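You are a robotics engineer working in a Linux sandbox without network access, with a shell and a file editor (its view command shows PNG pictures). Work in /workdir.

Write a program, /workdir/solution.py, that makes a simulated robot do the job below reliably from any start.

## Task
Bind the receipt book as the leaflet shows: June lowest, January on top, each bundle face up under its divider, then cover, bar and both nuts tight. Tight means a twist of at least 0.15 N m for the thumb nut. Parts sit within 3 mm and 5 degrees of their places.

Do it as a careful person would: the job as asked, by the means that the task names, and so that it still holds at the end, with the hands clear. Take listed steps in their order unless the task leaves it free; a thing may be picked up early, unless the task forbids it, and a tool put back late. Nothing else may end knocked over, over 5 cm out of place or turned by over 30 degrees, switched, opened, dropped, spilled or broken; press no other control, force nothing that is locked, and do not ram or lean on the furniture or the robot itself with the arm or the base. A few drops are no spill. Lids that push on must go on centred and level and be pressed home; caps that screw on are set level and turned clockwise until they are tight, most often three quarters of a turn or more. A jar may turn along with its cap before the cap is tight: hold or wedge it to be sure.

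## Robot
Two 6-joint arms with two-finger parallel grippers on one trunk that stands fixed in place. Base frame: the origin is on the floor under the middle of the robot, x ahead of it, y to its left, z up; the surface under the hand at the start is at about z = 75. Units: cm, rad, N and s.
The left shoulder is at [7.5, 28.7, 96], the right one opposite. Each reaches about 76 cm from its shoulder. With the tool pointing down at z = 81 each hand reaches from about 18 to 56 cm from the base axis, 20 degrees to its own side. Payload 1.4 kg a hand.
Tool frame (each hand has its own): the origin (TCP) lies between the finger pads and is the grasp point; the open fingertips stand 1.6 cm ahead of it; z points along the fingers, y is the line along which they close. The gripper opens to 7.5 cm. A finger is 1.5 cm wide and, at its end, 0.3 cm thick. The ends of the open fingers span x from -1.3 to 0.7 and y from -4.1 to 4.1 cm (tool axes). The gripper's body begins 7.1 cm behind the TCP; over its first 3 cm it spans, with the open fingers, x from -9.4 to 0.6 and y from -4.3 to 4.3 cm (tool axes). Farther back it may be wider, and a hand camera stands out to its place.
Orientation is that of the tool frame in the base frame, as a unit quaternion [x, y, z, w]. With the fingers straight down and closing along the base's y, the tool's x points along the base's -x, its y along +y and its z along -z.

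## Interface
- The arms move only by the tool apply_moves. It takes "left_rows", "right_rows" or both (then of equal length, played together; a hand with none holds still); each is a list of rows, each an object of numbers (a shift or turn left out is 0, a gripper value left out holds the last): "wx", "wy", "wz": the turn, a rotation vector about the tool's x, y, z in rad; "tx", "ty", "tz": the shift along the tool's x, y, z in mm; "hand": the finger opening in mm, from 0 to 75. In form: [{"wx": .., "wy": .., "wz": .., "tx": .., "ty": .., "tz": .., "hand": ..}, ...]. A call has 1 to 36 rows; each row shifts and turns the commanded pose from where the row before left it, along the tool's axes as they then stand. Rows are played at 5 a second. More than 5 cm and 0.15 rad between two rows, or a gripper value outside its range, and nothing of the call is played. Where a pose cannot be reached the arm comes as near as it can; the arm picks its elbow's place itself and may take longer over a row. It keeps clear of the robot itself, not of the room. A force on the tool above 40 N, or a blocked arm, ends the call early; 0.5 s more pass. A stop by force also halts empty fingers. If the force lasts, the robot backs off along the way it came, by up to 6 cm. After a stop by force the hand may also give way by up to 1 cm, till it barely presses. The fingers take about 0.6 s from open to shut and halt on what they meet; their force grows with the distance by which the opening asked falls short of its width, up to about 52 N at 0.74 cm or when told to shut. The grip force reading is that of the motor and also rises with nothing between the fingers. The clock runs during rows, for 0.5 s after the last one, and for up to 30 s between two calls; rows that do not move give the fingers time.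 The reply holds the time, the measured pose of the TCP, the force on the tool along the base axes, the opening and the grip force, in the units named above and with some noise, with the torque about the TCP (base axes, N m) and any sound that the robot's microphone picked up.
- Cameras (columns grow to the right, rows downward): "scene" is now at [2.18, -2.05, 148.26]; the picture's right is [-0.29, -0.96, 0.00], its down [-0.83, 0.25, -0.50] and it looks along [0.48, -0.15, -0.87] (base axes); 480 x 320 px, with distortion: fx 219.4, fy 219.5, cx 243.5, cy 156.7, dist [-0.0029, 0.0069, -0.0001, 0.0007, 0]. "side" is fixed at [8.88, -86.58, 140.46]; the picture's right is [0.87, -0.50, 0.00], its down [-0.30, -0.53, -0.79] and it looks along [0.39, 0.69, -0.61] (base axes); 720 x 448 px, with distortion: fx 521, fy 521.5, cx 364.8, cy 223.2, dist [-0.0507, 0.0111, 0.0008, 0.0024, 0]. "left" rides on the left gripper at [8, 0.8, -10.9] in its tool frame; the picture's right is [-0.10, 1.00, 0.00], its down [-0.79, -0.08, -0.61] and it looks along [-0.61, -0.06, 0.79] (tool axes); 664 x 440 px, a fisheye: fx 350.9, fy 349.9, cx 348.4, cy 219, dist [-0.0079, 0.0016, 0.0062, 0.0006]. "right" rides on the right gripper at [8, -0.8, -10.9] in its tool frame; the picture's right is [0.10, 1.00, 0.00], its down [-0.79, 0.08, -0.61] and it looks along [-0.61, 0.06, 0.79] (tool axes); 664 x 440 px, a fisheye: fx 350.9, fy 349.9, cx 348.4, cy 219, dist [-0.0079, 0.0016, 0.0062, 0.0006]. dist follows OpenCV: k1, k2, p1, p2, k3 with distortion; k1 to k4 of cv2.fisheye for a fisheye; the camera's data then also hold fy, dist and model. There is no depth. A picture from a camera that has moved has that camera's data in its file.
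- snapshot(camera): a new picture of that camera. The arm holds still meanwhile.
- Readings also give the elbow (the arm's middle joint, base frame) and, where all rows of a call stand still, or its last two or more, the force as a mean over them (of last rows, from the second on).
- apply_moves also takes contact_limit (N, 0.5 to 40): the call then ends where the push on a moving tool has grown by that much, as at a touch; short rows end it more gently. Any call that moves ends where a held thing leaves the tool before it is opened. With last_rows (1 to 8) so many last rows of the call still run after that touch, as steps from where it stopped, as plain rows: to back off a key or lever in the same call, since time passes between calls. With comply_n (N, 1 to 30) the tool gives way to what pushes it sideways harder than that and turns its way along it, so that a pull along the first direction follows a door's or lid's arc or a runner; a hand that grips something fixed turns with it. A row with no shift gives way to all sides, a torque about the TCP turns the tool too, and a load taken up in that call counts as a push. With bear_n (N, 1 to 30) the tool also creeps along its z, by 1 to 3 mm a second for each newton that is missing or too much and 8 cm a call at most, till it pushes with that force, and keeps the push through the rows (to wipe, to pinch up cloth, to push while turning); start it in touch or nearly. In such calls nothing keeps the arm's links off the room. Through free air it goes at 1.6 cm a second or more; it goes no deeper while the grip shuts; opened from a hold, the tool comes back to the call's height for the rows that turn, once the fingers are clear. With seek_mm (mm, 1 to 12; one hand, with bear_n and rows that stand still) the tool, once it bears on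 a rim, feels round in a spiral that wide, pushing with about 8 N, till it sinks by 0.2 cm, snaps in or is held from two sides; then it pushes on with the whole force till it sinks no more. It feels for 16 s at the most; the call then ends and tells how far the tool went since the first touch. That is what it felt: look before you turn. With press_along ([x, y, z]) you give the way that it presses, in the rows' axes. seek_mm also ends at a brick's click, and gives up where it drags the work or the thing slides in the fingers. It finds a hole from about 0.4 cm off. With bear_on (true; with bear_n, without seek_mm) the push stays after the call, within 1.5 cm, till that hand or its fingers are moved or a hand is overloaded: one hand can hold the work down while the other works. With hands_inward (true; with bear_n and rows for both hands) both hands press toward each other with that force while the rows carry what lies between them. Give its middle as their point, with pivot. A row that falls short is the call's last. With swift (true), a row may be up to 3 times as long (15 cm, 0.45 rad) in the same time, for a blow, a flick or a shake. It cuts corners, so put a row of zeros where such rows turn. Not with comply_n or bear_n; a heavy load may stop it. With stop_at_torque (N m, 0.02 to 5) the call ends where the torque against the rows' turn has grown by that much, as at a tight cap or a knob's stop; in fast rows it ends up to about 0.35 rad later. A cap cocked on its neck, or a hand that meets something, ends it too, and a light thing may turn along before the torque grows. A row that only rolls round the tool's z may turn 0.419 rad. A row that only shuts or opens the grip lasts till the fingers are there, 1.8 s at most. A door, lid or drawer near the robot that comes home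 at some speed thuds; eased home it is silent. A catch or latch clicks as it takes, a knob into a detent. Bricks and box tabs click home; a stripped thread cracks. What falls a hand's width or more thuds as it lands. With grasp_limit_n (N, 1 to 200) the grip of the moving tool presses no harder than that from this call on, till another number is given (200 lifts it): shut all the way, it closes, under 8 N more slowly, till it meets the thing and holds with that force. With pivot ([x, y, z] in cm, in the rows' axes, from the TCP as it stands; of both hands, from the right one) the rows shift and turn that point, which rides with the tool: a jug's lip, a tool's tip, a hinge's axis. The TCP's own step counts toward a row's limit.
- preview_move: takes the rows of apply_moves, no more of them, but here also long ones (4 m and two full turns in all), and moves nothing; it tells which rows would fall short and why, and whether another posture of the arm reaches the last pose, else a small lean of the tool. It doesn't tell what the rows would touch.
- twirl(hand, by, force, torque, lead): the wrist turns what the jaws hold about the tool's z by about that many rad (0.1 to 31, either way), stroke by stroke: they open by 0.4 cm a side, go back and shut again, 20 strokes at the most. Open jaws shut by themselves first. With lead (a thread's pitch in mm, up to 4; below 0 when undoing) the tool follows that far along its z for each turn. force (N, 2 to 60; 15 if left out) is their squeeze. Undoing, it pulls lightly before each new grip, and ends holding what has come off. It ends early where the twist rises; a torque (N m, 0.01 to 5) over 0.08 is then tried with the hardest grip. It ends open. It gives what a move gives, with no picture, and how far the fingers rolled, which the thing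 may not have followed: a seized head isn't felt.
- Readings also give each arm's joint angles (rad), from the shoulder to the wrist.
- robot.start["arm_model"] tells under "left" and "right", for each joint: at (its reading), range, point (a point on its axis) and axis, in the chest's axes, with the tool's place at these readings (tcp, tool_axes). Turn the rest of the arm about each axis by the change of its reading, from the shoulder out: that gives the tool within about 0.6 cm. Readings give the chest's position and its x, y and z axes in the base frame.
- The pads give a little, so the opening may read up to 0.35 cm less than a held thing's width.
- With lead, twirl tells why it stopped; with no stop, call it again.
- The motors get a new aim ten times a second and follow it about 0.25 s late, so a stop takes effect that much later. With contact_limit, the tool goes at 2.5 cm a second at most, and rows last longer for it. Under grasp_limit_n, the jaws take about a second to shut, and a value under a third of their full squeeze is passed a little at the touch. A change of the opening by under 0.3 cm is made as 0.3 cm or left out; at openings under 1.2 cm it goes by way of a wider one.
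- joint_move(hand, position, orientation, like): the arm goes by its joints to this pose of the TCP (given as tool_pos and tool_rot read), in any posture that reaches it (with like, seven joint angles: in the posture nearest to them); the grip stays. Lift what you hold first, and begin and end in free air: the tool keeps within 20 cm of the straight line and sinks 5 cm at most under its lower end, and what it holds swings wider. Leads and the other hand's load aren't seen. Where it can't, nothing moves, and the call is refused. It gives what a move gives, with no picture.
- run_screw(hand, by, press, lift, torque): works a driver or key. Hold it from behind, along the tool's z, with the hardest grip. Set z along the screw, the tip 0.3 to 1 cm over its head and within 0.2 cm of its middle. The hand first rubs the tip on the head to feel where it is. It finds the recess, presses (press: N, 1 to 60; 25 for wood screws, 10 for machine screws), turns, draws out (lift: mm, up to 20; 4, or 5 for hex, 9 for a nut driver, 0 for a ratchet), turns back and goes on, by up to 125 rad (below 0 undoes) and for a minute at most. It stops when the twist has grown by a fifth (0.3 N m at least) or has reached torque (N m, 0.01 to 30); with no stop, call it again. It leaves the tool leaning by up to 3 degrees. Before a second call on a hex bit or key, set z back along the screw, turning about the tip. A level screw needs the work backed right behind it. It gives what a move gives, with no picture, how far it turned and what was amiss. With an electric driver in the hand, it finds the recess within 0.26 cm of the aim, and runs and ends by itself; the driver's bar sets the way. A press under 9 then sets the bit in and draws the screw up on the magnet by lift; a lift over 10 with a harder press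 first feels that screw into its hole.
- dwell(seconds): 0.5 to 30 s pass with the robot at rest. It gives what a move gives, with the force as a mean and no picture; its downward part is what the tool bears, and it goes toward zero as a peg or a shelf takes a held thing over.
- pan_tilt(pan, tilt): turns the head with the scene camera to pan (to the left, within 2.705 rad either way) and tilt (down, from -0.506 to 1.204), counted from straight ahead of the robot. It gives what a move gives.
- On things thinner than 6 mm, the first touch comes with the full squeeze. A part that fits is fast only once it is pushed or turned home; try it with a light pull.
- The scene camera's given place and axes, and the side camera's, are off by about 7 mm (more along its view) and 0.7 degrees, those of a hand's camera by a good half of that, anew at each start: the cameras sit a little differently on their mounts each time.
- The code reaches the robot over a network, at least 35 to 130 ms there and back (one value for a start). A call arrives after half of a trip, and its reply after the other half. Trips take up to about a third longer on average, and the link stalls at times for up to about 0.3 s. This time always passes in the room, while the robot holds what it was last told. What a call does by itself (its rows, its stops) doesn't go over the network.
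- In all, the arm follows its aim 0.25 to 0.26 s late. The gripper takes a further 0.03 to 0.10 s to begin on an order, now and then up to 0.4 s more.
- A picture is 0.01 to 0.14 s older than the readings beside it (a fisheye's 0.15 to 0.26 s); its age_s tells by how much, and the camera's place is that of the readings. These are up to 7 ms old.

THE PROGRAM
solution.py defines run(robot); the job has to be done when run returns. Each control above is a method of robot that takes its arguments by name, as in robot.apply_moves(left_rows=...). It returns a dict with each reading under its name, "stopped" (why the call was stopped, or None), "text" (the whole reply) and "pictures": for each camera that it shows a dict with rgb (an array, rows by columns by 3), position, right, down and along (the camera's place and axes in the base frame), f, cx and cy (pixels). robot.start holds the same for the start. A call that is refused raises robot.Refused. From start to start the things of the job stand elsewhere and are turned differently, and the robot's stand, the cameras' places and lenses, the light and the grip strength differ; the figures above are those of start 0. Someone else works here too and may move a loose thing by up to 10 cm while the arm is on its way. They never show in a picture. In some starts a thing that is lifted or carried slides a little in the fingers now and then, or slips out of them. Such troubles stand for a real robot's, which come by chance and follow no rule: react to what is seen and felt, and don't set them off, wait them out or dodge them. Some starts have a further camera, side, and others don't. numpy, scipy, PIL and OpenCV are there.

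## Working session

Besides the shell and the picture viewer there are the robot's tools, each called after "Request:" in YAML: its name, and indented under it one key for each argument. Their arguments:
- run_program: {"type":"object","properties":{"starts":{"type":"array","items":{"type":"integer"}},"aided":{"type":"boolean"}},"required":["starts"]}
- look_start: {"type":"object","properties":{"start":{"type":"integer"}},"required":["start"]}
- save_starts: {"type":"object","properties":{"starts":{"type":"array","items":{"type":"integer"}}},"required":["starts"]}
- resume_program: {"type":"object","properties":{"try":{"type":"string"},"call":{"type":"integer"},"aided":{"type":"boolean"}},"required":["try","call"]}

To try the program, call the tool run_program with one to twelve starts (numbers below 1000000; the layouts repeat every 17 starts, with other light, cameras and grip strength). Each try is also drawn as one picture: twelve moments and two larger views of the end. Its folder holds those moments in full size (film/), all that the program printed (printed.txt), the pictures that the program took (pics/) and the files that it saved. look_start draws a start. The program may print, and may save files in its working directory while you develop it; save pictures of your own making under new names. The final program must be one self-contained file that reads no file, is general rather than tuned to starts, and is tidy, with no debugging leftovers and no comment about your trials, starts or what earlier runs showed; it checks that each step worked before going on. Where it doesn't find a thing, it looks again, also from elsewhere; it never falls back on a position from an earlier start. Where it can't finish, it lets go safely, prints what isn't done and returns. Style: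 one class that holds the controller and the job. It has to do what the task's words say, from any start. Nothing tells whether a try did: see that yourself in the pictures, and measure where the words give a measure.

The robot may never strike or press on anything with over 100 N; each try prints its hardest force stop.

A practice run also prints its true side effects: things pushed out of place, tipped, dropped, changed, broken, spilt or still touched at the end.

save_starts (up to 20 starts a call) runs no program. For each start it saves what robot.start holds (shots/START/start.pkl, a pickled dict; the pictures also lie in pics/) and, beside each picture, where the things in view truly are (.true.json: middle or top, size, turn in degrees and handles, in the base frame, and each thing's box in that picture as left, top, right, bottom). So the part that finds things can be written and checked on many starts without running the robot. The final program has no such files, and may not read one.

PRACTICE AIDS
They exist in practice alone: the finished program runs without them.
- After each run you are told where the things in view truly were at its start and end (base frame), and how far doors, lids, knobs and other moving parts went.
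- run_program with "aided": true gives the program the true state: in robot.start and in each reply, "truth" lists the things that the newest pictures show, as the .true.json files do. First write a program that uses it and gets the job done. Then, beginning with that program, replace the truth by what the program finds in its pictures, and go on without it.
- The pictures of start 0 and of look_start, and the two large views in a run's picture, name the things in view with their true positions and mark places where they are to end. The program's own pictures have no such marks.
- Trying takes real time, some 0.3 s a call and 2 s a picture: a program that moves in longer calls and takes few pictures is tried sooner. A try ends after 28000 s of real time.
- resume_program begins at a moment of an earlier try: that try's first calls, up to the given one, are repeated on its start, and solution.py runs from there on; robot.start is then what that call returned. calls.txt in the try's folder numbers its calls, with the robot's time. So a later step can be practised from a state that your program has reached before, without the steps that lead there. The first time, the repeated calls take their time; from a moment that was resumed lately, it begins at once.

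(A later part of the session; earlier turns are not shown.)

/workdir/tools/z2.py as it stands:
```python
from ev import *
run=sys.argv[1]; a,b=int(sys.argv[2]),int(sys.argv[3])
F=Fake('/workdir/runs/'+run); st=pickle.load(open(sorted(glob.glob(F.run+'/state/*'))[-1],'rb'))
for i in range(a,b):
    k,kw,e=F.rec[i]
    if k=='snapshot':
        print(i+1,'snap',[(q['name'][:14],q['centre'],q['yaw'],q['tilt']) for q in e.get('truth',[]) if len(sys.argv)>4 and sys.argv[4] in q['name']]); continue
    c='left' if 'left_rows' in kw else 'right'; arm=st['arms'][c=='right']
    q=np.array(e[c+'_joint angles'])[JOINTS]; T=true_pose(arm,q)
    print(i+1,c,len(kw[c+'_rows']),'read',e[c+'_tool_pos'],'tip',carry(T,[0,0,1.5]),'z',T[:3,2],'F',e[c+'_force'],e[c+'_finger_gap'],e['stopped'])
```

View /workdir/v/a.png

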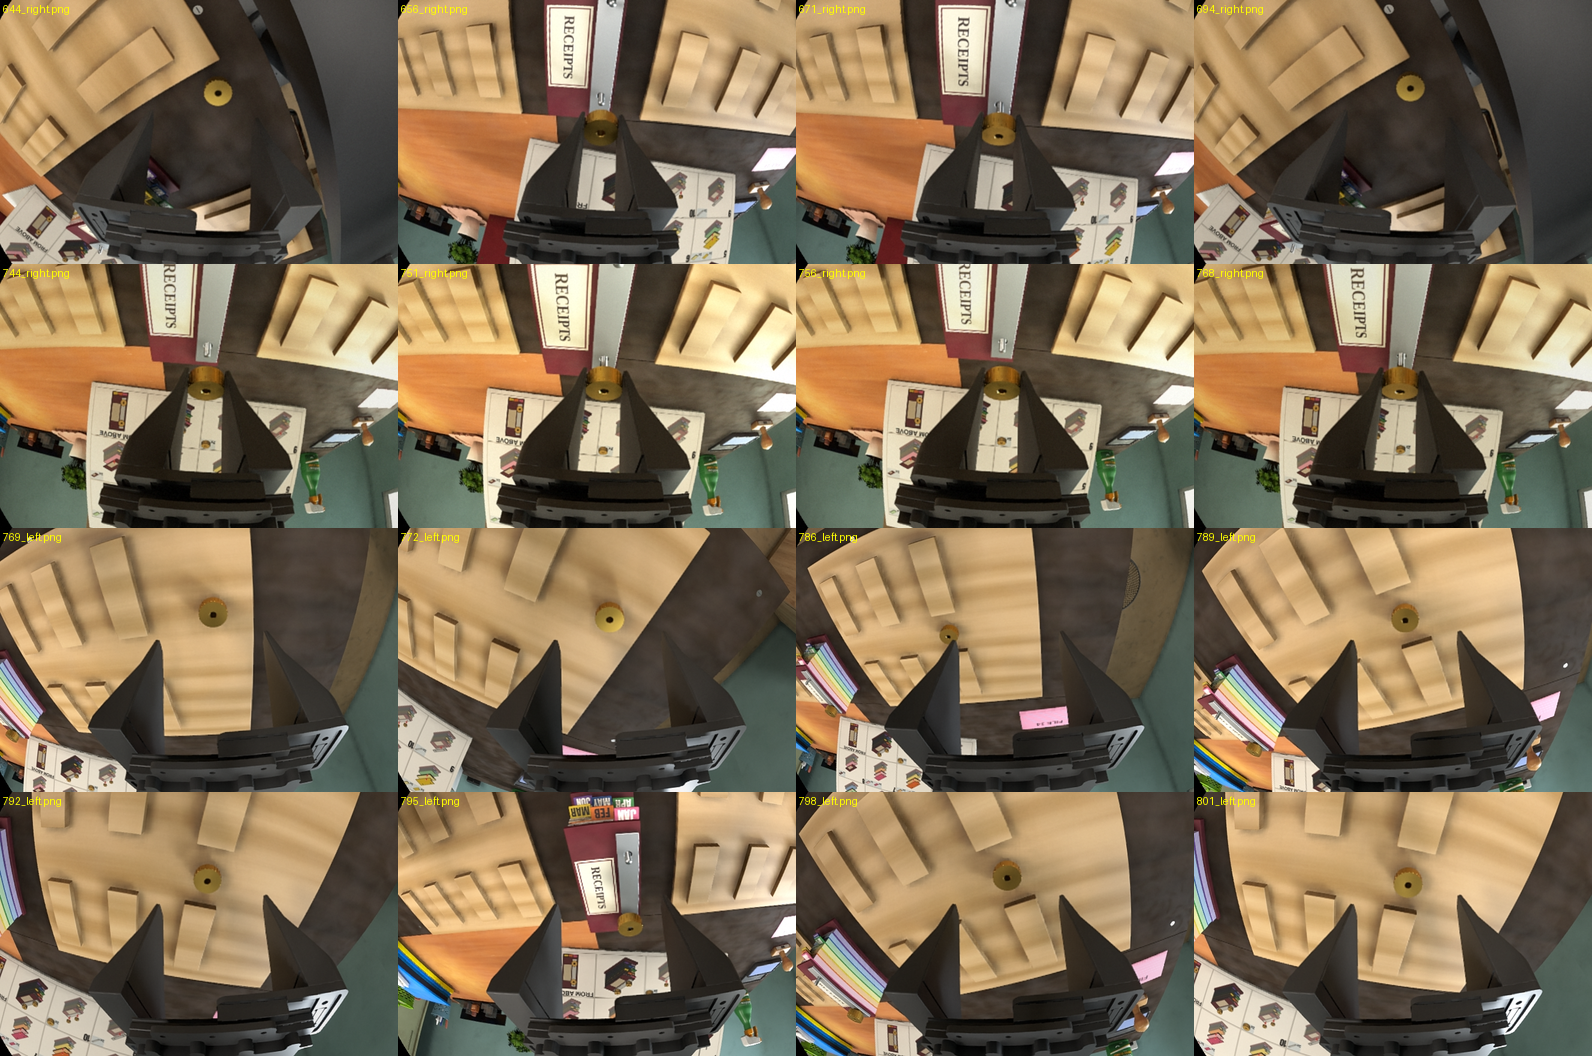

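```bash
cd /workdir/tools; cat show.sh; cat ev.py; for s in 13 1 3 16; do echo "=== $s"; grep -n "bar" ../runs/026_start$s/log.txt | cut -c1-200 | head -24; done
```

```text
#!/bin/bash
awk -v a=$2 -v b=$3 '{n=substr($1,2)+0} n>=a && n<=b' /workdir/runs/$1/log.txt | grep -E 'DROP|TROUBLE|==|searched|inspect|slid|shut|threaded|felt|FAILED| is \[|NOT' | grep -v '! apply' | cut -c1-${4:-130}
import sys; sys.path.insert(0,'/workdir/tools')
from replay import *
G=code(); globals().update({k:v for k,v in G.items() if not k.startswith('__') and k not in('log','run')})
def events(run):
    F=Fake('/workdir/runs/'+run); EV=pickle.load(open(F.run+'/ev.pkl','rb'))
    for e in EV:
        if 'pose' in e:
            i=max(k for k in F.files if k<e['n']); (c,p),=F.rec[i][2]['pictures'].items()
            v=make_view(dict(p,rgb=cv2.imread(F.files[i])[...,::-1].copy())); v.pose=e['pose']; e['file']=F.files[i]
            e['view']=without(v,[carry(e['tool'],h) for h in gripper_hulls(e['gap'])]+[PLATE])
        yield e
import re
_F={}
def view_at(run,n):
    """view of the last snapshot at or before call n"""
    if run not in _F:
        F=Fake('/workdir/runs/'+run); _F[run]=F,pickle.load(open(sorted(glob.glob(F.run+'/state/*'))[-1],'rb'))
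    F,st=_F[run]; i=max(k for k in F.files if k<n); (c,p),=F.rec[i][2]['pictures'].items(); arm=st['arms'][c=='right']; e=F.rec[i-1][2]
    a=np.array(e[c+'_joint angles'])[JOINTS]; P=read_pose(arm,a); P[:3,3]=e[c+'_tool_pos']; a=solve_angles(arm,P,a,read_pose,-.01)[0]
    v=make_view(dict(p,rgb=cv2.imread(F.files[i])[...,::-1].copy())); T=true_pose(arm,a); v.pose=T@camera_mount(arm); v.tool=T; v.arm=arm; v.angles=a; v.truth=conv(F.rec[i][2].get('truth',[])); v.gap=e[c+'_finger_gap']
    return without(v,[carry(T,h) for h in gripper_hulls(v.gap)]+[PLATE])
def lines(run,pat): return [(int(re.match(r'\[(\d+)',l).group(1)),l.strip()) for l in open('/workdir/runs/%s/log.txt'%run) if re.search(pat,l) and l[0]=='[']
=== 13
3:[56 70] missing ['cover', 'bar', 'far nut', 'near nut']
30:[137 220]    searched bar 338.5,-403.8,770.9mm -0.8,-0.4,0.1deg
32:[137 220] == bar right lean 12 
37:[156 257] DROP bar 0 hand [-3.61 -6.64 10.95] true [([44.4, -10.0, 75.2], -90.0, 0)]
39:[161 261]    searched bar 446.1,-101.5,751.4mm -5.9,-0.9,-0.1deg
42:[164 276] == slide bar right 12 from [-2.88 -6.04 -0.65] [ 0.1   0.3  -0.95] [-15.7   0.    0. ]
44:[178 304]    searched bar 310.7,-88.0,752.6mm -2.8,-0.5,-6.4deg
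46:[178 304] == bar right lean 8 
50:[187 324] == slide bar left 14 from [-15.78  -2.27  -0.4 ] [ 0.1  0.  -1. ] [-2.38  3.53  0.  ]
52:[202 356]    searched bar 289.4,-65.8,752.1mm -1.5,-0.8,-7.3deg
55:[205 370] == slide bar left 14 from [-17.46   0.34  -0.4 ] [ 0.1  0.  -1. ] [-0.26  1.95  0.  ]
57:[219 396]    searched bar 290.0,-59.3,751.6mm 8.6,-2.1,-7.1deg
60:[222 411] == slide bar left 14 from [-17.31   1.    -0.4 ] [ 0.1  0.  -1. ] [-0.29  1.47  0.  ]
62:[236 437]    searched bar 289.5,-52.6,752.5mm -2.0,-0.3,-8.6deg
65:[239 452] == slide bar left 14 from [-17.2    1.65  -0.4 ] [ 0.1  0.  -1. ] [-0.28  1.01  0.  ]
67:[253 478]    searched bar 289.5,-52.5,752.4mm -7.7,-0.3,-8.7deg
70:[256 493] == slide bar left 14 from [-17.19   1.68  -0.4 ] [ 0.1  0.  -1. ] [-0.28  0.99  0.  ]
72:[270 518]    searched bar 289.4,-51.9,753.8mm -10.2,0.7,-8.6deg
75:[273 534] == slide bar left 14 from [-17.2    1.74  -0.4 ] [ 0.1  0.  -1. ] [-0.27  0.95  0.  ]
77:[287 560]    searched bar 289.2,-52.0,752.0mm -0.6,-0.9,-8.7deg
80:[290 575] == slide bar left 14 from [-17.2    1.74  -0.4 ] [ 0.1  0.  -1. ] [-0.26  0.95  0.  ]
82:[304 600]    searched bar 289.4,-51.6,752.1mm -1.4,-0.6,-8.7deg
85:[307 615] == slide bar left 14 from [-17.22   1.73  -0.4 ] [ 0.1  0.  -1. ] [-0.25  0.96  0.  ]
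87:[321 641]    searched bar 289.3,-52.0,753.3mm -9.7,0.9,-8.7deg
=== 1
3:[56 70] missing ['cover', 'bar', 'far nut', 'near nut']
62:[266 396]    searched bar 378.2,-556.2,769.0mm -2.1,-1.4,-0.7deg
64:[266 396] == bar right lean 12 
68:[282 428] DROP bar 0 hand [ -7.   -14.35  10.88] true [([43.3, -34.4, 76.0], -92.0, 0)]
70:[287 432]    searched bar 425.9,-349.4,762.3mm -2.2,0.2,-3.0deg
73:[290 447] == slide bar right 3 from [ -6.69 -14.3    0.4 ] [ 0.1  0.  -1. ] [-3.2  0.   0. ]
75:[304 467]    searched bar 406.5,-349.0,760.9mm -7.5,-0.0,-2.9deg
78:[307 481] == slide bar right 3 from [ -8.73 -14.36   0.4 ] [ 0.1  0.  -1. ] [-3.2  0.   0. ]
80:[321 502]    searched bar 388.2,-349.5,760.6mm -8.9,-0.3,-2.8deg
83:[324 516] == slide bar right 3 from [-10.54 -14.45   0.4 ] [ 0.1  0.  -1. ] [-3.2  0.   0. ]
85:[338 536]    searched bar 365.9,-348.8,759.3mm 12.2,-1.6,-2.9deg
88:[341 552] == slide bar right 3 from [-12.8  -14.56   0.4 ] [ 0.1  0.  -1. ] [-3.2  0.   0. ]
90:[355 572]    searched bar 342.5,-349.8,759.9mm -4.8,-1.1,-3.1deg
93:[358 587] == slide bar right 3 from [-15.04 -14.67   0.4 ] [ 0.1  0.  -1. ] [-3.2  0.   0. ]
95:[372 607]    searched bar 321.8,-349.3,761.8mm -11.5,0.6,-2.9deg
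98:[375 622] == slide bar right 3 from [-17.   -14.69   0.4 ] [ 0.1  0.  -1. ] [-3.2  0.   0. ]
100:[389 643]    searched bar 297.5,-350.3,761.0mm -2.9,-4.1,-3.5deg
102:[389 643] == bar right lean 8 
106:[408 682] DROP bar 0 hand [ -0.84 -13.28  11.75] true [([49.3, -34.3, 76.0], -93.0, 0)]
108:[413 686]    searched bar 488.4,-348.6,758.7mm -1.2,-1.2,-4.0deg
111:[416 701] == slide bar right 3 from [ -0.74 -14.02   0.44] [ 0.1  0.  -1. ] [-3.2  0.   0. ]
113:[430 722]    searched bar 466.3,-349.3,758.3mm -1.3,-1.0,-4.1deg
115:[430 722] == bar right lean 12 
=== 3
3:[56 71] missing ['cover', 'bar', 'far nut', 'near nut']
50:[222 382]    searched bar 341.5,-449.9,767.1mm 6.8,-3.5,0.5deg
52:[222 382] == bar right lean 32 relay
56:[244 425] == bar right lean 12 
60:[261 447] DROP bar 0 hand [-8.86 -8.38 11.98] true [([37.2, -12.9, 75.2], -101.0, 0)]
62:[267 452]    searched bar 374.4,-126.7,752.9mm -2.3,0.3,-10.8deg
64:[267 452] == bar left lean 4 relay
66:[271 472] == bar right lean 0 relay
70:[294 505] == bar right lean 12 
75:[314 530] DROP bar 0 hand [-8.53 -4.1  11.9 ] true [([38.3, -14.0, 75.2], -81.0, 0)]
77:[319 534]    searched bar 385.2,-137.5,752.1mm 0.0,-0.4,9.1deg
79:[319 534] == bar right lean 32 relay
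81:[328 554]    searched bar 385.3,-137.5,752.4mm -1.6,-0.4,9.0deg
83:[328 554] == bar right lean 32 relay
85:[394 852]    searched bar 370.1,-156.5,777.2mm -9.7,5.2,13.5deg
87:[394 852] == bar right lean 32 relay
89:[397 869] == bar left lean 4 relay
91:[404 880] == bar right lean 32 relay
=== 16
3:[56 72] missing ['cover', 'bar', 'far nut', 'near nut']
44:[322 1048]    searched bar 342.9,-348.9,768.4mm 1.5,-2.3,0.7deg
46:[322 1048] == bar right lean 20 
51:[341 1092] DROP bar 0 hand [ 1.21 -8.68 11.09] true [([47.6, -5.5, 75.8], -89.0, 21)]
53:[346 1096]    searched bar 481.4,-50.8,755.7mm -21.3,-1.2,0.5deg
56:[349 1116] == slide bar right 12 from [ 1.64 -8.62  0.07] [ 0.39  0.   -0.92] [-19.21   0.     0.  ]
58:[363 1143]    searched bar 298.0,-33.6,754.7mm 0.4,-1.0,-15.0deg
60:[363 1143] == bar right lean 0 relay
64:[385 1186] == bar left lean 12 
69:[405 1215] DROP bar 0 hand [-2.93 -6.09 12.3 ] true [([43.1, -2.5, 75.2], -92.0, 0)]
71:[412 1226]    searched bar 432.8,-21.3,755.3mm -7.9,1.4,-2.0deg
73:[412 1226] == bar right lean 32 relay
75:[421 1248]    searched bar 432.7,-21.7,755.0mm -7.9,1.3,-2.0deg
77:[421 1248] == bar right lean 32 relay
```

```bash
cd /workdir/tools; cat z6.py; sed -n 44,56p ../runs/026_start13/log.txt | cut -c1-220; sed -n 76,84p ../runs/026_start3/log.txt | cut -c1-200; python z6.py 026_start3:319 026_start3:322 026_start3:325 026_start16:415 026_start16:418 026_start13:256
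```

```text
from ev import *
ims=[]
for a in sys.argv[1:]:
    r,n=a.split(':'); v=view_at(r,int(n)); ims.append(v.rgb[:330,60:620,::-1].copy())
sheet(ims,2,'a.png')
[178 304]    searched bar 310.7,-88.0,752.6mm -2.8,-0.5,-6.4deg
[178 304]      is [([31.0, -8.7, 75.2], -96.0, 0)]
[178 304] == bar right lean 8 
[181 318]    book right top q 0.92 w 0.83 posts q 0.75 w 0.70 top-in-book -2.0,-1.2,11.0mm -0.4,0.7,-0.3deg | 463.8,-36.6,758.1mm -0.0,-0.0,10.3deg
[184 321]    inspect True 1.7,1.2,1.5mm 2.8,0.6,-0.0deg
[187 324]    inspect True 0.1,-0.2,0.0mm 0.0,0.0,-0.0deg
[187 324] == slide bar left 14 from [-15.78  -2.27  -0.4 ] [ 0.1  0.  -1. ] [-2.38  3.53  0.  ]
[197 346]    slid [-1.96  2.2   0.13] [ 0.8 -2.4  3.5]
[202 356]    searched bar 289.4,-65.8,752.1mm -1.5,-0.8,-7.3deg
[202 356]      is [([29.0, -6.4, 75.2], -97.0, 0)]
[205 370]    inspect True 1.7,1.5,1.9mm 1.4,0.9,-0.0deg
[205 370] == slide bar left 14 from [-17.46   0.34  -0.4 ] [ 0.1  0.  -1. ] [-0.26  1.95  0.  ]
[214 387]    slid [-0.06  0.82  0.14] [-0.3 -1.7  3.1]
[314 530] TROUBLE injected
[319 534]    searched bar 385.2,-137.5,752.1mm 0.0,-0.4,9.1deg
[319 534]      is [([38.3, -14.0, 75.2], -81.0, 0)]
[319 534] == bar right lean 32 relay
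[325 551]    inspect False 0.0,0.0,0.0mm 0.0,0.0,-0.0deg
[328 554]    searched bar 385.3,-137.5,752.4mm -1.6,-0.4,9.0deg
[328 554]      is [([38.3, -14.0, 75.2], -81.0, 0)]
[328 554] == bar right lean 32 relay
[334 572]    inspect False -0.0,-0.0,0.0mm -0.0,-0.0,-0.0deg
```

View /workdir/v/a.png

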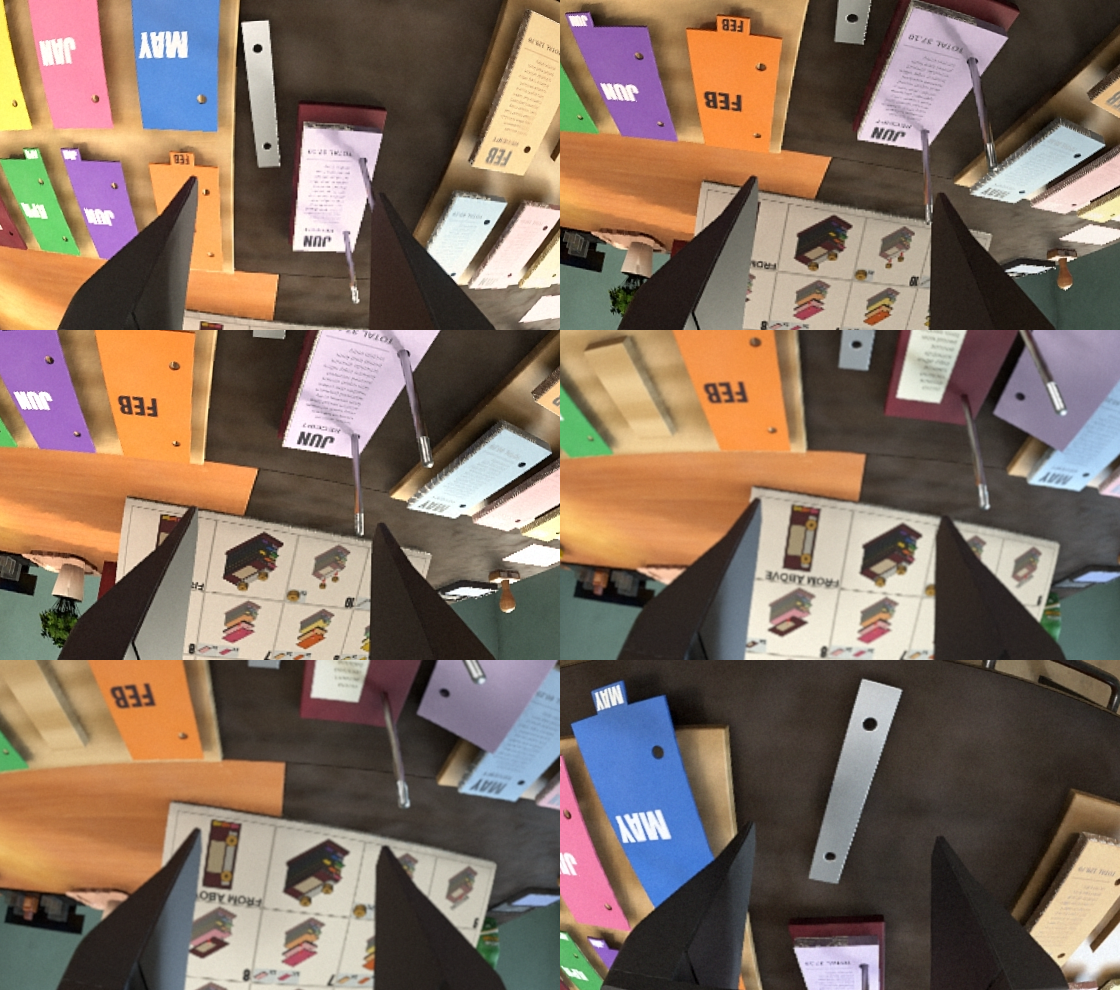

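```bash
cd /workdir; cat src/dev.py src/hooks.py src/m_fall.py; cat tools/u6.py; ls runs/026_start13/state | head -30
```

```text
# ======================= development wrapper =======================
import pickle, os, sys, traceback, time
np.set_printoptions(linewidth=200, suppress=True, precision=2)
COL = dict(purple='June', blue='May', green='April', yellow='March', orange='February', pink='January')
def conv(ts):
    out = {}
    for t in ts:
        n = t['name']; k = [k for k in ('bundle', 'divider', 'cover', 'bar', 'board', 'nut') if k in n]
        if not k or 'centre' not in t: continue
        k = k[0]; name = (COL[n.split()[0]] + ' ' + k) if k in ('bundle', 'divider') else k
        P = at(t['centre'][0], t['centre'][1], 75.7 if k == 'board' else t['foot_top_z'][1], np.radians(t.get('yaw', -90) + 90))
        out[name] = P @ at(0.6 if k == 'divider' else 0.55) if k in ('divider', 'board') else P @ at(z=-.6 * (k == 'nut'))
    return out
LOG = None; EV = []
def log(*a):
    global LOG
    if LOG is None: LOG = open('log.txt', 'w')
    print('[%d %.0f]' % (W.n, W.t), *a, file=LOG, flush=True)
class Wrap:
    def __init__(s, r):
        s.r = r; s.start = r.start; s.Refused = r.Refused; s.n = 0; s.t = 0; s.rec = []; s.truth = conv(r.start.get('truth', [])); s.last = r.start
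    def __getattr__(s, k):
        f = getattr(s.r, k)
        def call(**kw):
            if s.t > globals().get("LIMIT", 2700): raise SystemError('watchdog')
            d = f(**kw); s.n += 1; s.t = d.get('time_s', s.t); s.truth.update(conv(d.get('truth', [])))
            e = {a: b for a, b in d.items() if a not in ('pictures', 'text') and (a != 'truth' or k == 'snapshot')}
            if k != 'apply_moves' or d['stopped']: e['text'] = d['text'][:1500]
            e['pictures'] = {c: {a: b for a, b in p.items() if a != 'rgb'} for c, p in d.get('pictures', {}).items()}
            s.rec.append((k, kw, e))
            if 'left_tool_pos' in d: s.last = d
            odd = [(a, d[a]) for a in d if a not in s.start and a not in ('truth', 'every row is in reach', 'taken') and 'mean' not in a and 'allow a turn' not in a]
            if d.get('stopped') or odd: log('  !', k, d.get('stopped'), str(odd)[:300])
            return d
        return call
def err(name, P):
    if name not in W.truth: return ''
    v = vector_of(inv(W.truth[name]) @ P); return 'err ' + show(v)
def show(v):
    v = vector_of(v) if np.ndim(v) == 2 else v
    return '%.1f,%.1f,%.1fmm %.1f,%.1f,%.1fdeg' % (*(v[:3] * 10), *np.degrees(v[3:]))
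def hook(name, after=None, before=None):
    f = getattr(Binder, name)
    def g(s, *a, **k):
        if before: before(s, *a, **k)
        r = f(s, *a, **k)
        if after: after(s, r, *a, **k)
        return r
    setattr(Binder, name, g)
def checkpoint(s, tag):
    os.makedirs('state', exist_ok=True)
    pickle.dump({k: v for k, v in vars(s).items() if k not in ('robot', 'views')}, open('state/%04d_%s.pkl' % (W.n, tag.replace(' ', '_')), 'wb'))
def surveyed(s, r):
    for a in s.arms: log(a.side, 'errors/spread', (a.errors - ERROR_MEAN) / ERROR_SPREAD)
    log('missing', [n for n in ORDER if n not in s.things])
    if 'board' in W.truth:
        G = W.truth['board'] @ inv(s.things['board'].pose)
        log('gauge', err('board', s.things['board'].pose), 'wrong', [(n, err(n, G @ t.pose)) for n, t in s.things.items() if n in W.truth and t.pose is not None and apart(G @ t.pose, W.truth[n]) > .4])
    checkpoint(s, 'survey')
hook('survey', surveyed)
def resumed(W, f):
    b = Binder.__new__(Binder); vars(b).update(pickle.load(open(f, 'rb'))); b.robot = W; return b
def run(robot):
    global W
    W = Wrap(robot)
    try:
        main(W)
    except Exception:
        log(traceback.format_exc()); print(traceback.format_exc().splitlines()[-1])
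    pickle.dump(EV, open('ev.pkl', 'wb'))
    pickle.dump(({k: ({c: {a: b for a, b in p.items() if a != 'rgb'} for c, p in v.items()} if k == 'pictures' else v) for k, v in robot.start.items()}, W.rec), open('rec.pkl', 'wb'))
def _book(s, r, arm, view):
    if r:
        f, p = s.dbg; log('   book', arm.side, 'top q %.2f w %.2f posts q %.2f w %.2f' % (f.quality, f.worst, p.quality, p.worst), 'top-in-book', show(inv(p.pose) @ f.pose), '|', show(p.pose))
        EV.append(dict(ev='book', n=W.n, pose=view.pose, book=p.pose, top=f.pose, tool=s.tool(arm), gap=arm.gap, side=arm.side, stack=[t.name for t in s.stack], truth=dict(W.truth)))
    else: log('   book NOT SEEN')
hook('see_book', _book)
hook('inspect', lambda s, r, arm, t, *g: log('   inspect', r, show(inv(s.was) @ t.pose), *(('q %.2f tilt %.0f z %.2f' % (s.dbg.quality, np.degrees(tilt_of(t.pose)), t.pose[2, 3]), rawnut()) if r and t.kind == 'nut' else ())), lambda s, arm, t, *g: setattr(s, 'was', t.pose))
hook('shut', lambda s, r, arm, f: log('   shut', arm.gap, W.last[arm.side + '_grasp_force']))
hook('pick', None, lambda s, arm, t, g: setattr(s, 'g0', g))
def rawnut(): return [(q['centre'], q['yaw'], q['tilt']) for q in W.rec[-1][2].get('truth', []) if 'nut' in q['name']]
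def _held(s, view, arm, *a, **k):
    log('   held', show(s.g0 @ inv(arm.grip)), 'gap', arm.gap, 'q %.2f w %.2f' % (s.dbg.quality, s.dbg.worst))
    EV.append(dict(ev='held', n=W.n, pose=view.pose, name=arm.holds.name, tool=s.tool(arm), grip=arm.grip, g0=s.g0, gap=arm.gap, side=arm.side, truth=dict(W.truth)))
hook('look_at_held', _held)
hook('search', lambda s, r, t, *a: log('   searched', t.name, show(t.pose)))
hook('add', None, lambda s, n: checkpoint(s, n))
def _note(s, arm, tag, x=0, y=0):
    t = arm.holds; seat = on_posts(t, POST_HEIGHT)
    est = inv(s.things['board'].pose @ seat) @ s.tool(arm) @ inv(arm.grip); tr = ''
    if tag == 'hover' and W.truth:
        v = s.look(arm); k = 'nut' if t.kind == 'nut' else t.name
        if k in W.truth: tr = 'true ' + show(inv(W.truth['board'] @ seat) @ W.truth[k])
        EV.append(dict(ev='hover', n=W.n, pose=v.pose, name=t.name, tool=s.tool(arm), grip=arm.grip, gap=arm.gap, side=arm.side, est=est, truth=dict(W.truth)))
    else: EV.append(dict(ev=tag, n=W.n, name=t.name, est=est))
    log('   ' + tag, '(%.2f %.2f)' % (x, y), show(est), 'F', arm.force, tr)
Binder.note = _note
def _note2(s, arm, nut, grip, tag):
    raw = ''
    s.count = getattr(s, 'count', 0) + (tag == 'turned')
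    if tag == 'turned' and W.truth and (s.count % 3 == 1 or W.last.get('stopped') or s.done[-1:] == ['near nut']):
        W.snapshot(camera=arm.side)
        raw = [(q['centre'], q['yaw'], q['tilt']) for q in W.rec[-1][2].get('truth', []) if 'nut' in q['name'] or 'bar' in q['name']]
    log('   ' + tag, show(inv(nut.pose) @ s.tool(arm) @ inv(grip)), arm.force, arm.torque, arm.gap, raw)
Binder.note2 = _note2
hook('tighten', None, lambda s, n, **k: checkpoint(s, 'tighten'))
def main(W):
    rng = np.random.default_rng(int(1000 * sum(W.start['left_force'] + W.start['right_tool_pos']) ** 2) % 100000 + SEED)
    s = Binder(W); lay = Binder.lay_on_stack; todo = {}
    def lay2(s, arm):
        t = arm.holds
        if todo[t.name]:
            todo[t.name] -= 1; book = s.things['board'].pose
            for _ in range(20):
                y = rng.uniform(4.5, 11.5) if rng.random() < .8 else rng.uniform(1, 4.5) if rng.random() < .5 else rng.uniform(12, 20)
                goal = level(book @ at(rng.uniform(-9, 3), y * (1 if rng.random() < (.85 if t.kind == 'bundle' else .15) else -1), 0, rng.normal(0, .05)), 86.3) @ arm.grip
                if reaches(arm, goal): break
            s.travel(arm, goal); s.play(arm, [{'hand': 10 * SIZE[t.kind][1] + 9}, {}, {}, {}], False)
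            s.look(arm); log('DROP', t.name, 0, 'hand', (inv(book) @ s.tool(arm))[:3, 3], 'true', raw(t.name))
            raise RuntimeError('injected')
        if t.kind == 'bar': s.put_down(arm, home)
        else: lay(s, arm)
    Binder.lay_on_stack = lay2
    s.survey()
    names = FACES[:]; names.insert(int(rng.integers(1, 6)), 'bar')
    for name in names:
        if W.t > 1350: break
        todo[name] = 1 + (name == 'bar' or rng.random() < .4)
        try:
            if name == 'bar': t = s.things[name] = make_thing(name); s.search(t); home = level(t.pose, 77.1)
            s.add(name)
        except (RuntimeError, LookupError) as e:
            log('FAILED', name, e); s.let_go()
    log('END')
def raw(name):
    key = name.split()[-1]; col = [c for c, m in COL.items() if m in name]
    return [(q['centre'], q['yaw'], q['tilt']) for q in W.rec[-1][2].get('truth', []) if key in q['name'] and (not col or col[0] in q['name'])]
hook('search', lambda s, r, t, *a: log('     is', raw(t.name)))
SEED = 0; LIMIT = 1650
from ev import *
import time,json
from multiprocessing import Pool
CASES=[('June bundle',-3,6.1,76.7,0),('May divider',-6,-6.4,75.6,-8),('April bundle',-4,7.1,76.4,8),('March divider',-4,-7.4,76.3,-21),('January bundle',1,8.5,76.9,18),('cover',1,-6.0,75.8,8),('May bundle',3,6.3,76.35,9),('bar',-2,-6.6,75.4,0),('bar',0,-4.5,75.4,0),('February bundle',-10,8.9,76.85,20),('April divider',3,-24.8,76.5,-11),('far nut',2,4.7,76,0),('far nut',2,7,76,0),('June divider',0,-4.6,76.2,22),('March bundle',4,24.9,78.05,-22)]
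def one(s):
    F=Fake('/workdir/runs/011_start7'); T={}; out=[]
    for f in glob.glob('/workdir/shots/%d/pics/*.true.json'%s):
        d=json.load(open(f)); T.update(conv(d if isinstance(d,list) else d.get('things',d)))
    for name,x,y,z,r in CASES:
        b=Binder(F); t0=time.time()
        for n in ['board']+FACES: b.things[n]=make_thing(n,T[n] if n in T else level(T['board']@at(4,-38),77))
        b.risers=[level(b.things[n].pose,RISER) for n in FACES]; b.stack=[b.things.setdefault(k,make_thing(k,T['board'])) for k in ORDER[:ORDER.index(name)]]
        for t in b.stack: t.pose=T['board']
        t=b.things[name]=make_thing(name,level(T['board']@at(x,y),z)@rolled(np.radians(r))); o=''
        try:
            for _ in range(3):
                if b.plan(t): break
                arm,tools=b.way_to_slide(t); o+='DP'[int(tools[0][0,3]>t.pose[0,3]+5)]+'%s%d/%.0f '%(arm.side[0],len(tools),np.degrees(tools[0][1,2])); t.pose=at(*(tools[-1]-tools[0])[:3,3])@t.pose
                if len(tools)==14: t.pose=level(t.pose)
            arm,g,spot=b.plan(t); o+='%s%.0f r%.0f%s'%(arm.side[0],np.degrees(lean_of(g)),np.degrees(b.grasp_pose(t,t.pose,g)[2,1]),'>' if spot is not None else '')+'s%.0f'%(g@at(z=1.5))[0,3]
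        except (LookupError,TypeError): o+='XX'
        out.append('%s(%.0fs)'%(o,time.time()-t0))
    return '%2d '%s+' | '.join(out)
for r in Pool(2).map(one,(0,2,7,8,13,16)): print(r)
0056_June_bundle.pkl
0056_survey.pkl
0137_bar.pkl
```

```bash
cd /workdir/tools; ./show.sh 026_start1 70 135 170; python z2.py 026_start1 83 101 'June bundle' | cut -c1-200; python z6.py 026_start1:80 026_start1:83 026_start1:101 026_start13:79 026_start13:82 026_start13:96
```

```text
[70 111]    shut 5.75 15.0
[75 118] DROP June bundle 0 hand [-3.05  5.89 11.12] true [([48.5, -10.7, 75.9], -91.0, 10)]
[75 118] TROUBLE injected
[80 122]    searched June bundle 480.8,-113.6,764.3mm 9.4,-0.2,-1.3deg
[80 122]      is [([48.5, -10.7, 75.9], -91.0, 10)]
[83 140]    inspect True 0.3,-0.2,-0.9mm -0.9,-0.0,-0.2deg
[83 140] == slide June bundle right 12 from [-2.47  6.14  0.54] [ 0.37 -0.3  -0.88] [-15.09   0.     0.  ]
[96 165]    slid [-13.4    0.6    0.21] [2.9 0.  2.1]
[101 171]    searched June bundle 377.7,-159.6,760.3mm -0.2,-0.3,23.0deg
[101 171]      is [([38.3, -15.5, 75.4], -66.0, 0)]
[101 171] == June bundle right lean 32 relay
[104 188]    inspect True 1.8,0.1,-1.3mm 0.2,0.2,-0.1deg
[111 197]    shut 5.73 14.7
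[122 210] == June bundle right lean 12 
[125 214]    book NOT SEEN
[128 216]    book NOT SEEN
[131 218]    book NOT SEEN
[134 220]    searched board 499.5,-210.0,756.7mm -0.2,-0.9,-2.5deg
[134 220]      is [([49.9, -20.4, 79.7], -92.0, 0)]
84 right 1 read [48.62, -10.45, 88.78] tip [ 48.31 -11.54  86.87] z [ 0.11  0.01 -0.99] F [2.4, 0.8, 1.7] 0.04 None
85 right 8 read [55.84, -8.88, 79.36] tip [ 55.97 -10.6   77.68] z [ 0.37 -0.3  -0.88] F [3.0, 1.8, -0.2] 0.04 None
86 right 2 read [56.16, -9.04, 79.34] tip [ 56.29 -10.73  77.62] z [ 0.37 -0.29 -0.88] F [1.1, 1.1, -0.5] 0.04 None
87 right 2 read [56.22, -9.06, 78.59] tip [ 56.34 -10.72  76.85] z [ 0.37 -0.29 -0.88] F [-0.3, 0.2, 0.6] 0.04 None
88 right 2 read [56.18, -9.04, 78.08] tip [ 56.3  -10.76  76.4 ] z [ 0.37 -0.3  -0.88] F [0.4, 0.1, 0.5] 0.04 None
89 right 2 read [55.89, -9.27, 77.24] tip [ 56.03 -10.91  75.55] z [ 0.37 -0.3  -0.88] F [2.7, 1.4, -1.1] 0.03 None
90 right 4 read [56.08, -8.87, 78.92] tip [ 56.24 -10.54  77.22] z [ 0.38 -0.3  -0.88] F [0.1, -0.9, -1.5] 0.04 None
91 right 2 read [56.17, -9.01, 78.67] tip [ 56.29 -10.71  76.94] z [ 0.37 -0.29 -0.88] F [-4.2, -2.2, 0.4] 0.04 None
92 right 2 read [56.12, -8.82, 78.37] tip [ 56.27 -10.46  76.63] z [ 0.37 -0.29 -0.88] F [-0.2, -0.4, -0.1] 0.04 None
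93 right 2 read [56.02, -9.01, 77.52] tip [ 56.2  -10.71  75.86] z [ 0.37 -0.3  -0.88] F [1.0, 0.9, -0.5] 0.04 None
94 right 3 read [56.22, -8.78, 77.14] tip [ 56.4  -10.47  75.44] z [ 0.38 -0.29 -0.88] F [0.4, -0.9, 0.0] 0.04 None
95 right 1 read [56.13, -8.77, 76.88] tip [ 56.28 -10.47  75.17] z [ 0.38 -0.29 -0.88] F [1.4, 1.5, 5.5] 0.02 None
96 right 26 read [42.26, -8.38, 76.77] tip [ 42.85 -10.03  75.19] z [ 0.43 -0.29 -0.86] F [2.9, 0.0, 2.1] 0.04 None
97 right 6 read [42.42, -8.54, 80.45] tip [ 42.97 -10.21  78.92] z [ 0.43 -0.29 -0.86] F [0.6, 0.3, 0.2] 0.04 None
98 right 8 read [34.3, -9.61, 89.25] tip [ 34.03 -10.72  87.42] z [ 0.03 -0.01 -1.  ] F [-0.1, 0.6, -0.4] 0.04 None
99 right 1 read [34.44, -9.64, 89.36] tip [ 34.19 -10.73  87.55] z [ 0.03  0.   -1.  ] F [0.1, 0.2, 0.0] 7.5 None
100 right 1 read [34.44, -9.64, 89.36] tip [ 34.19 -10.73  87.55] z [ 0.03  0.   -1.  ] F [-1.1, 1.0, 0.5] 7.5 None
101 snap []
```

View /workdir/v/a.png

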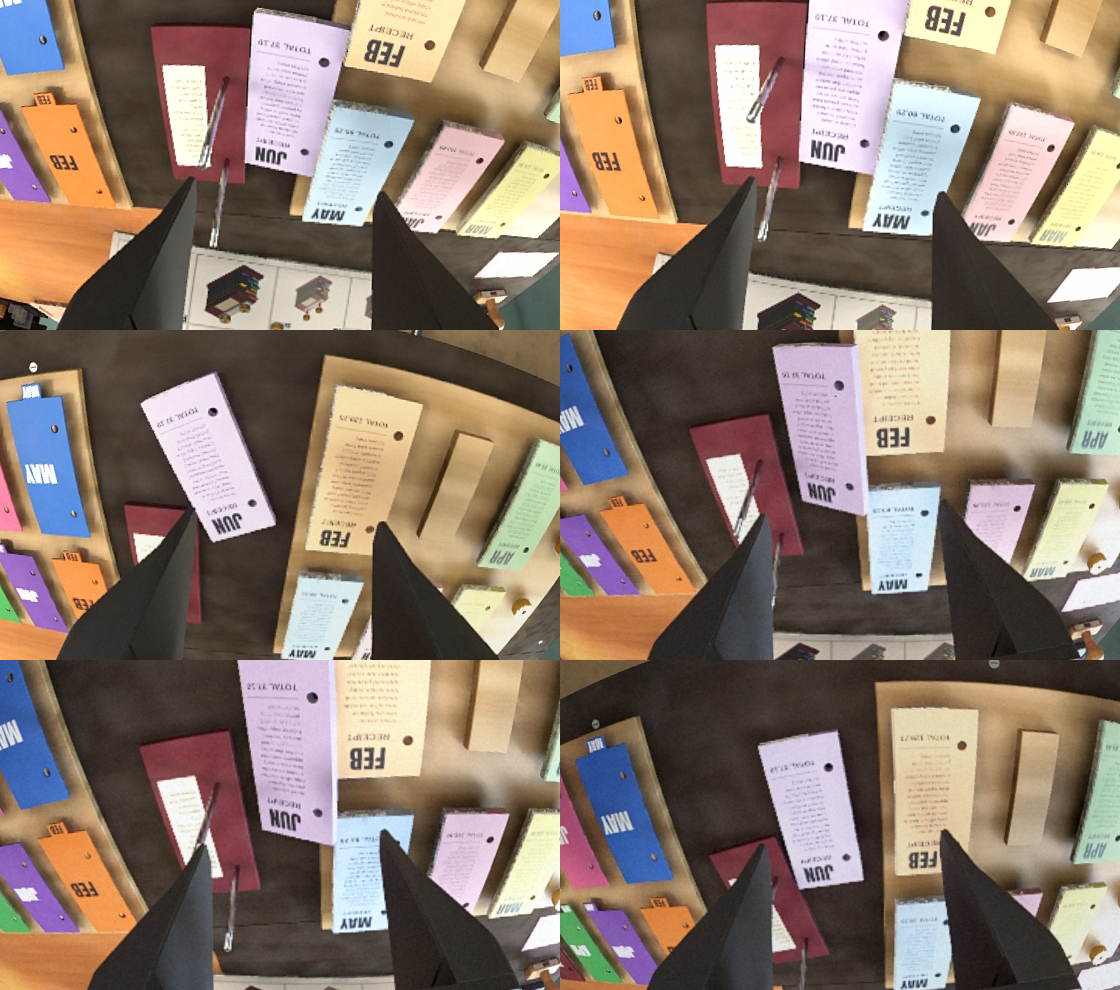

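```bash
cd /workdir; for r in runs/019_start*; do echo $r; grep -B1 -A1 -E "! apply_moves.*torque" $r/log.txt | grep -E "pressed|turned" | sed -E 's/.*(pressed|turned).*deg +(\[[^]]*\]) +(\[[^]]*\]).*/\1 \3/' | awk '{gsub(/[\[\]]/,""); printf "%s%s ", ($1=="pressed"?"(":""), $4 ($1=="turned"?")":" ->")} END {print ""}'; done; grep -m2 -E "! apply_moves.*torque" runs/019_start51/log.txt | cut -c1-300
```

```text
runs/019_start36
(0.03 -> -0.02) (0. -> -0.07) (0.01 -> 0.05) (0.04 -> -0.03) (0.1 -> -0.01) (0.05 -> -0.05) 
runs/019_start37
(0.05 -> 0.02) (-0.02 -> -0.02) (-0.02 -> -0.01) (0.09 -> -0.01) (-0.04 -> 0.) 
runs/019_start40
(0. -> -0.03) (-0.03 -> -0.05) (-0.01 -> -0.03) (-0.01 -> -0.03) (0.02 -> -0.07) (0.01 -> -0.01) (-0.03 -> -0.01) (-0.03 -> -0.02) 
runs/019_start44
(0.02 -> 0.01) (-0.04 -> -0.01) (0.01 -> -0.06) (0.03 -> -0.03) (-0.06 -> 0.05) 
runs/019_start45
(-0.03 -> -0.02) (-0.01 -> 0.) (0.03 -> -0.05) (-0.01 -> -0.05) (-0.04 -> 0.02) 
runs/019_start51
(-0.01 -> 0.01) (0.02 -> -0.11) (-0.02 -> 0.01) (0. -> -0.05) (-0.04 -> 0.03) (0.05 -> -0.06) (-0.01 -> -0.04) (0.01 -> 0.01) (0.03 -> 0.02) 
runs/019_start52
(-0.04 -> -0.05) (0.02 -> 0.05) (-0.01 -> -0.05) (0.09 -> 0.03) (0. -> -0.01) 
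runs/019_start56
(0. -> 0.01) (0.01 -> 0.02) (-0.01 -> -0.08) (-0.02 -> -0.02) (0.03 -> 0.02) 
runs/019_start58

runs/019_start59
(0.01 -> 0.03) (-0.02 -> -0.06) (-0.02 -> -0.01) (0.08 -> 0.) (0.03 -> -0.02) (-0.01 -> -0.04) (0. -> -0.01) (0.01 -> -0.03) 
runs/019_start67
(0.04 -> 0.02) (0.03 -> 0.) (-0.04 -> 0.01) (-0.01 -> 0.) (-0.02 -> -0.05) (0.01 -> 0.) 
runs/019_start68
(-0.02 -> -0.02) (0.05 -> -0.06) (0.03 -> 0.01) (0.02 -> -0.05) (0. -> -0.02) (-0.06 -> -0.03) 
[763 1165]   ! apply_moves stopped in row 4 (right hand): the torque grew by the amount asked; the commanded pose is now the measured one [('stopped in row 4 (right hand)', 'the torque grew by the amount asked; the commanded pose is now the measured one')]
[773 1189]   ! apply_moves stopped in row 6 (right hand): the torque grew by the amount asked; the commanded pose is now the measured one [('stopped in row 6 (right hand)', 'the torque grew by the amount asked; the commanded pose is now the measured one')]
```

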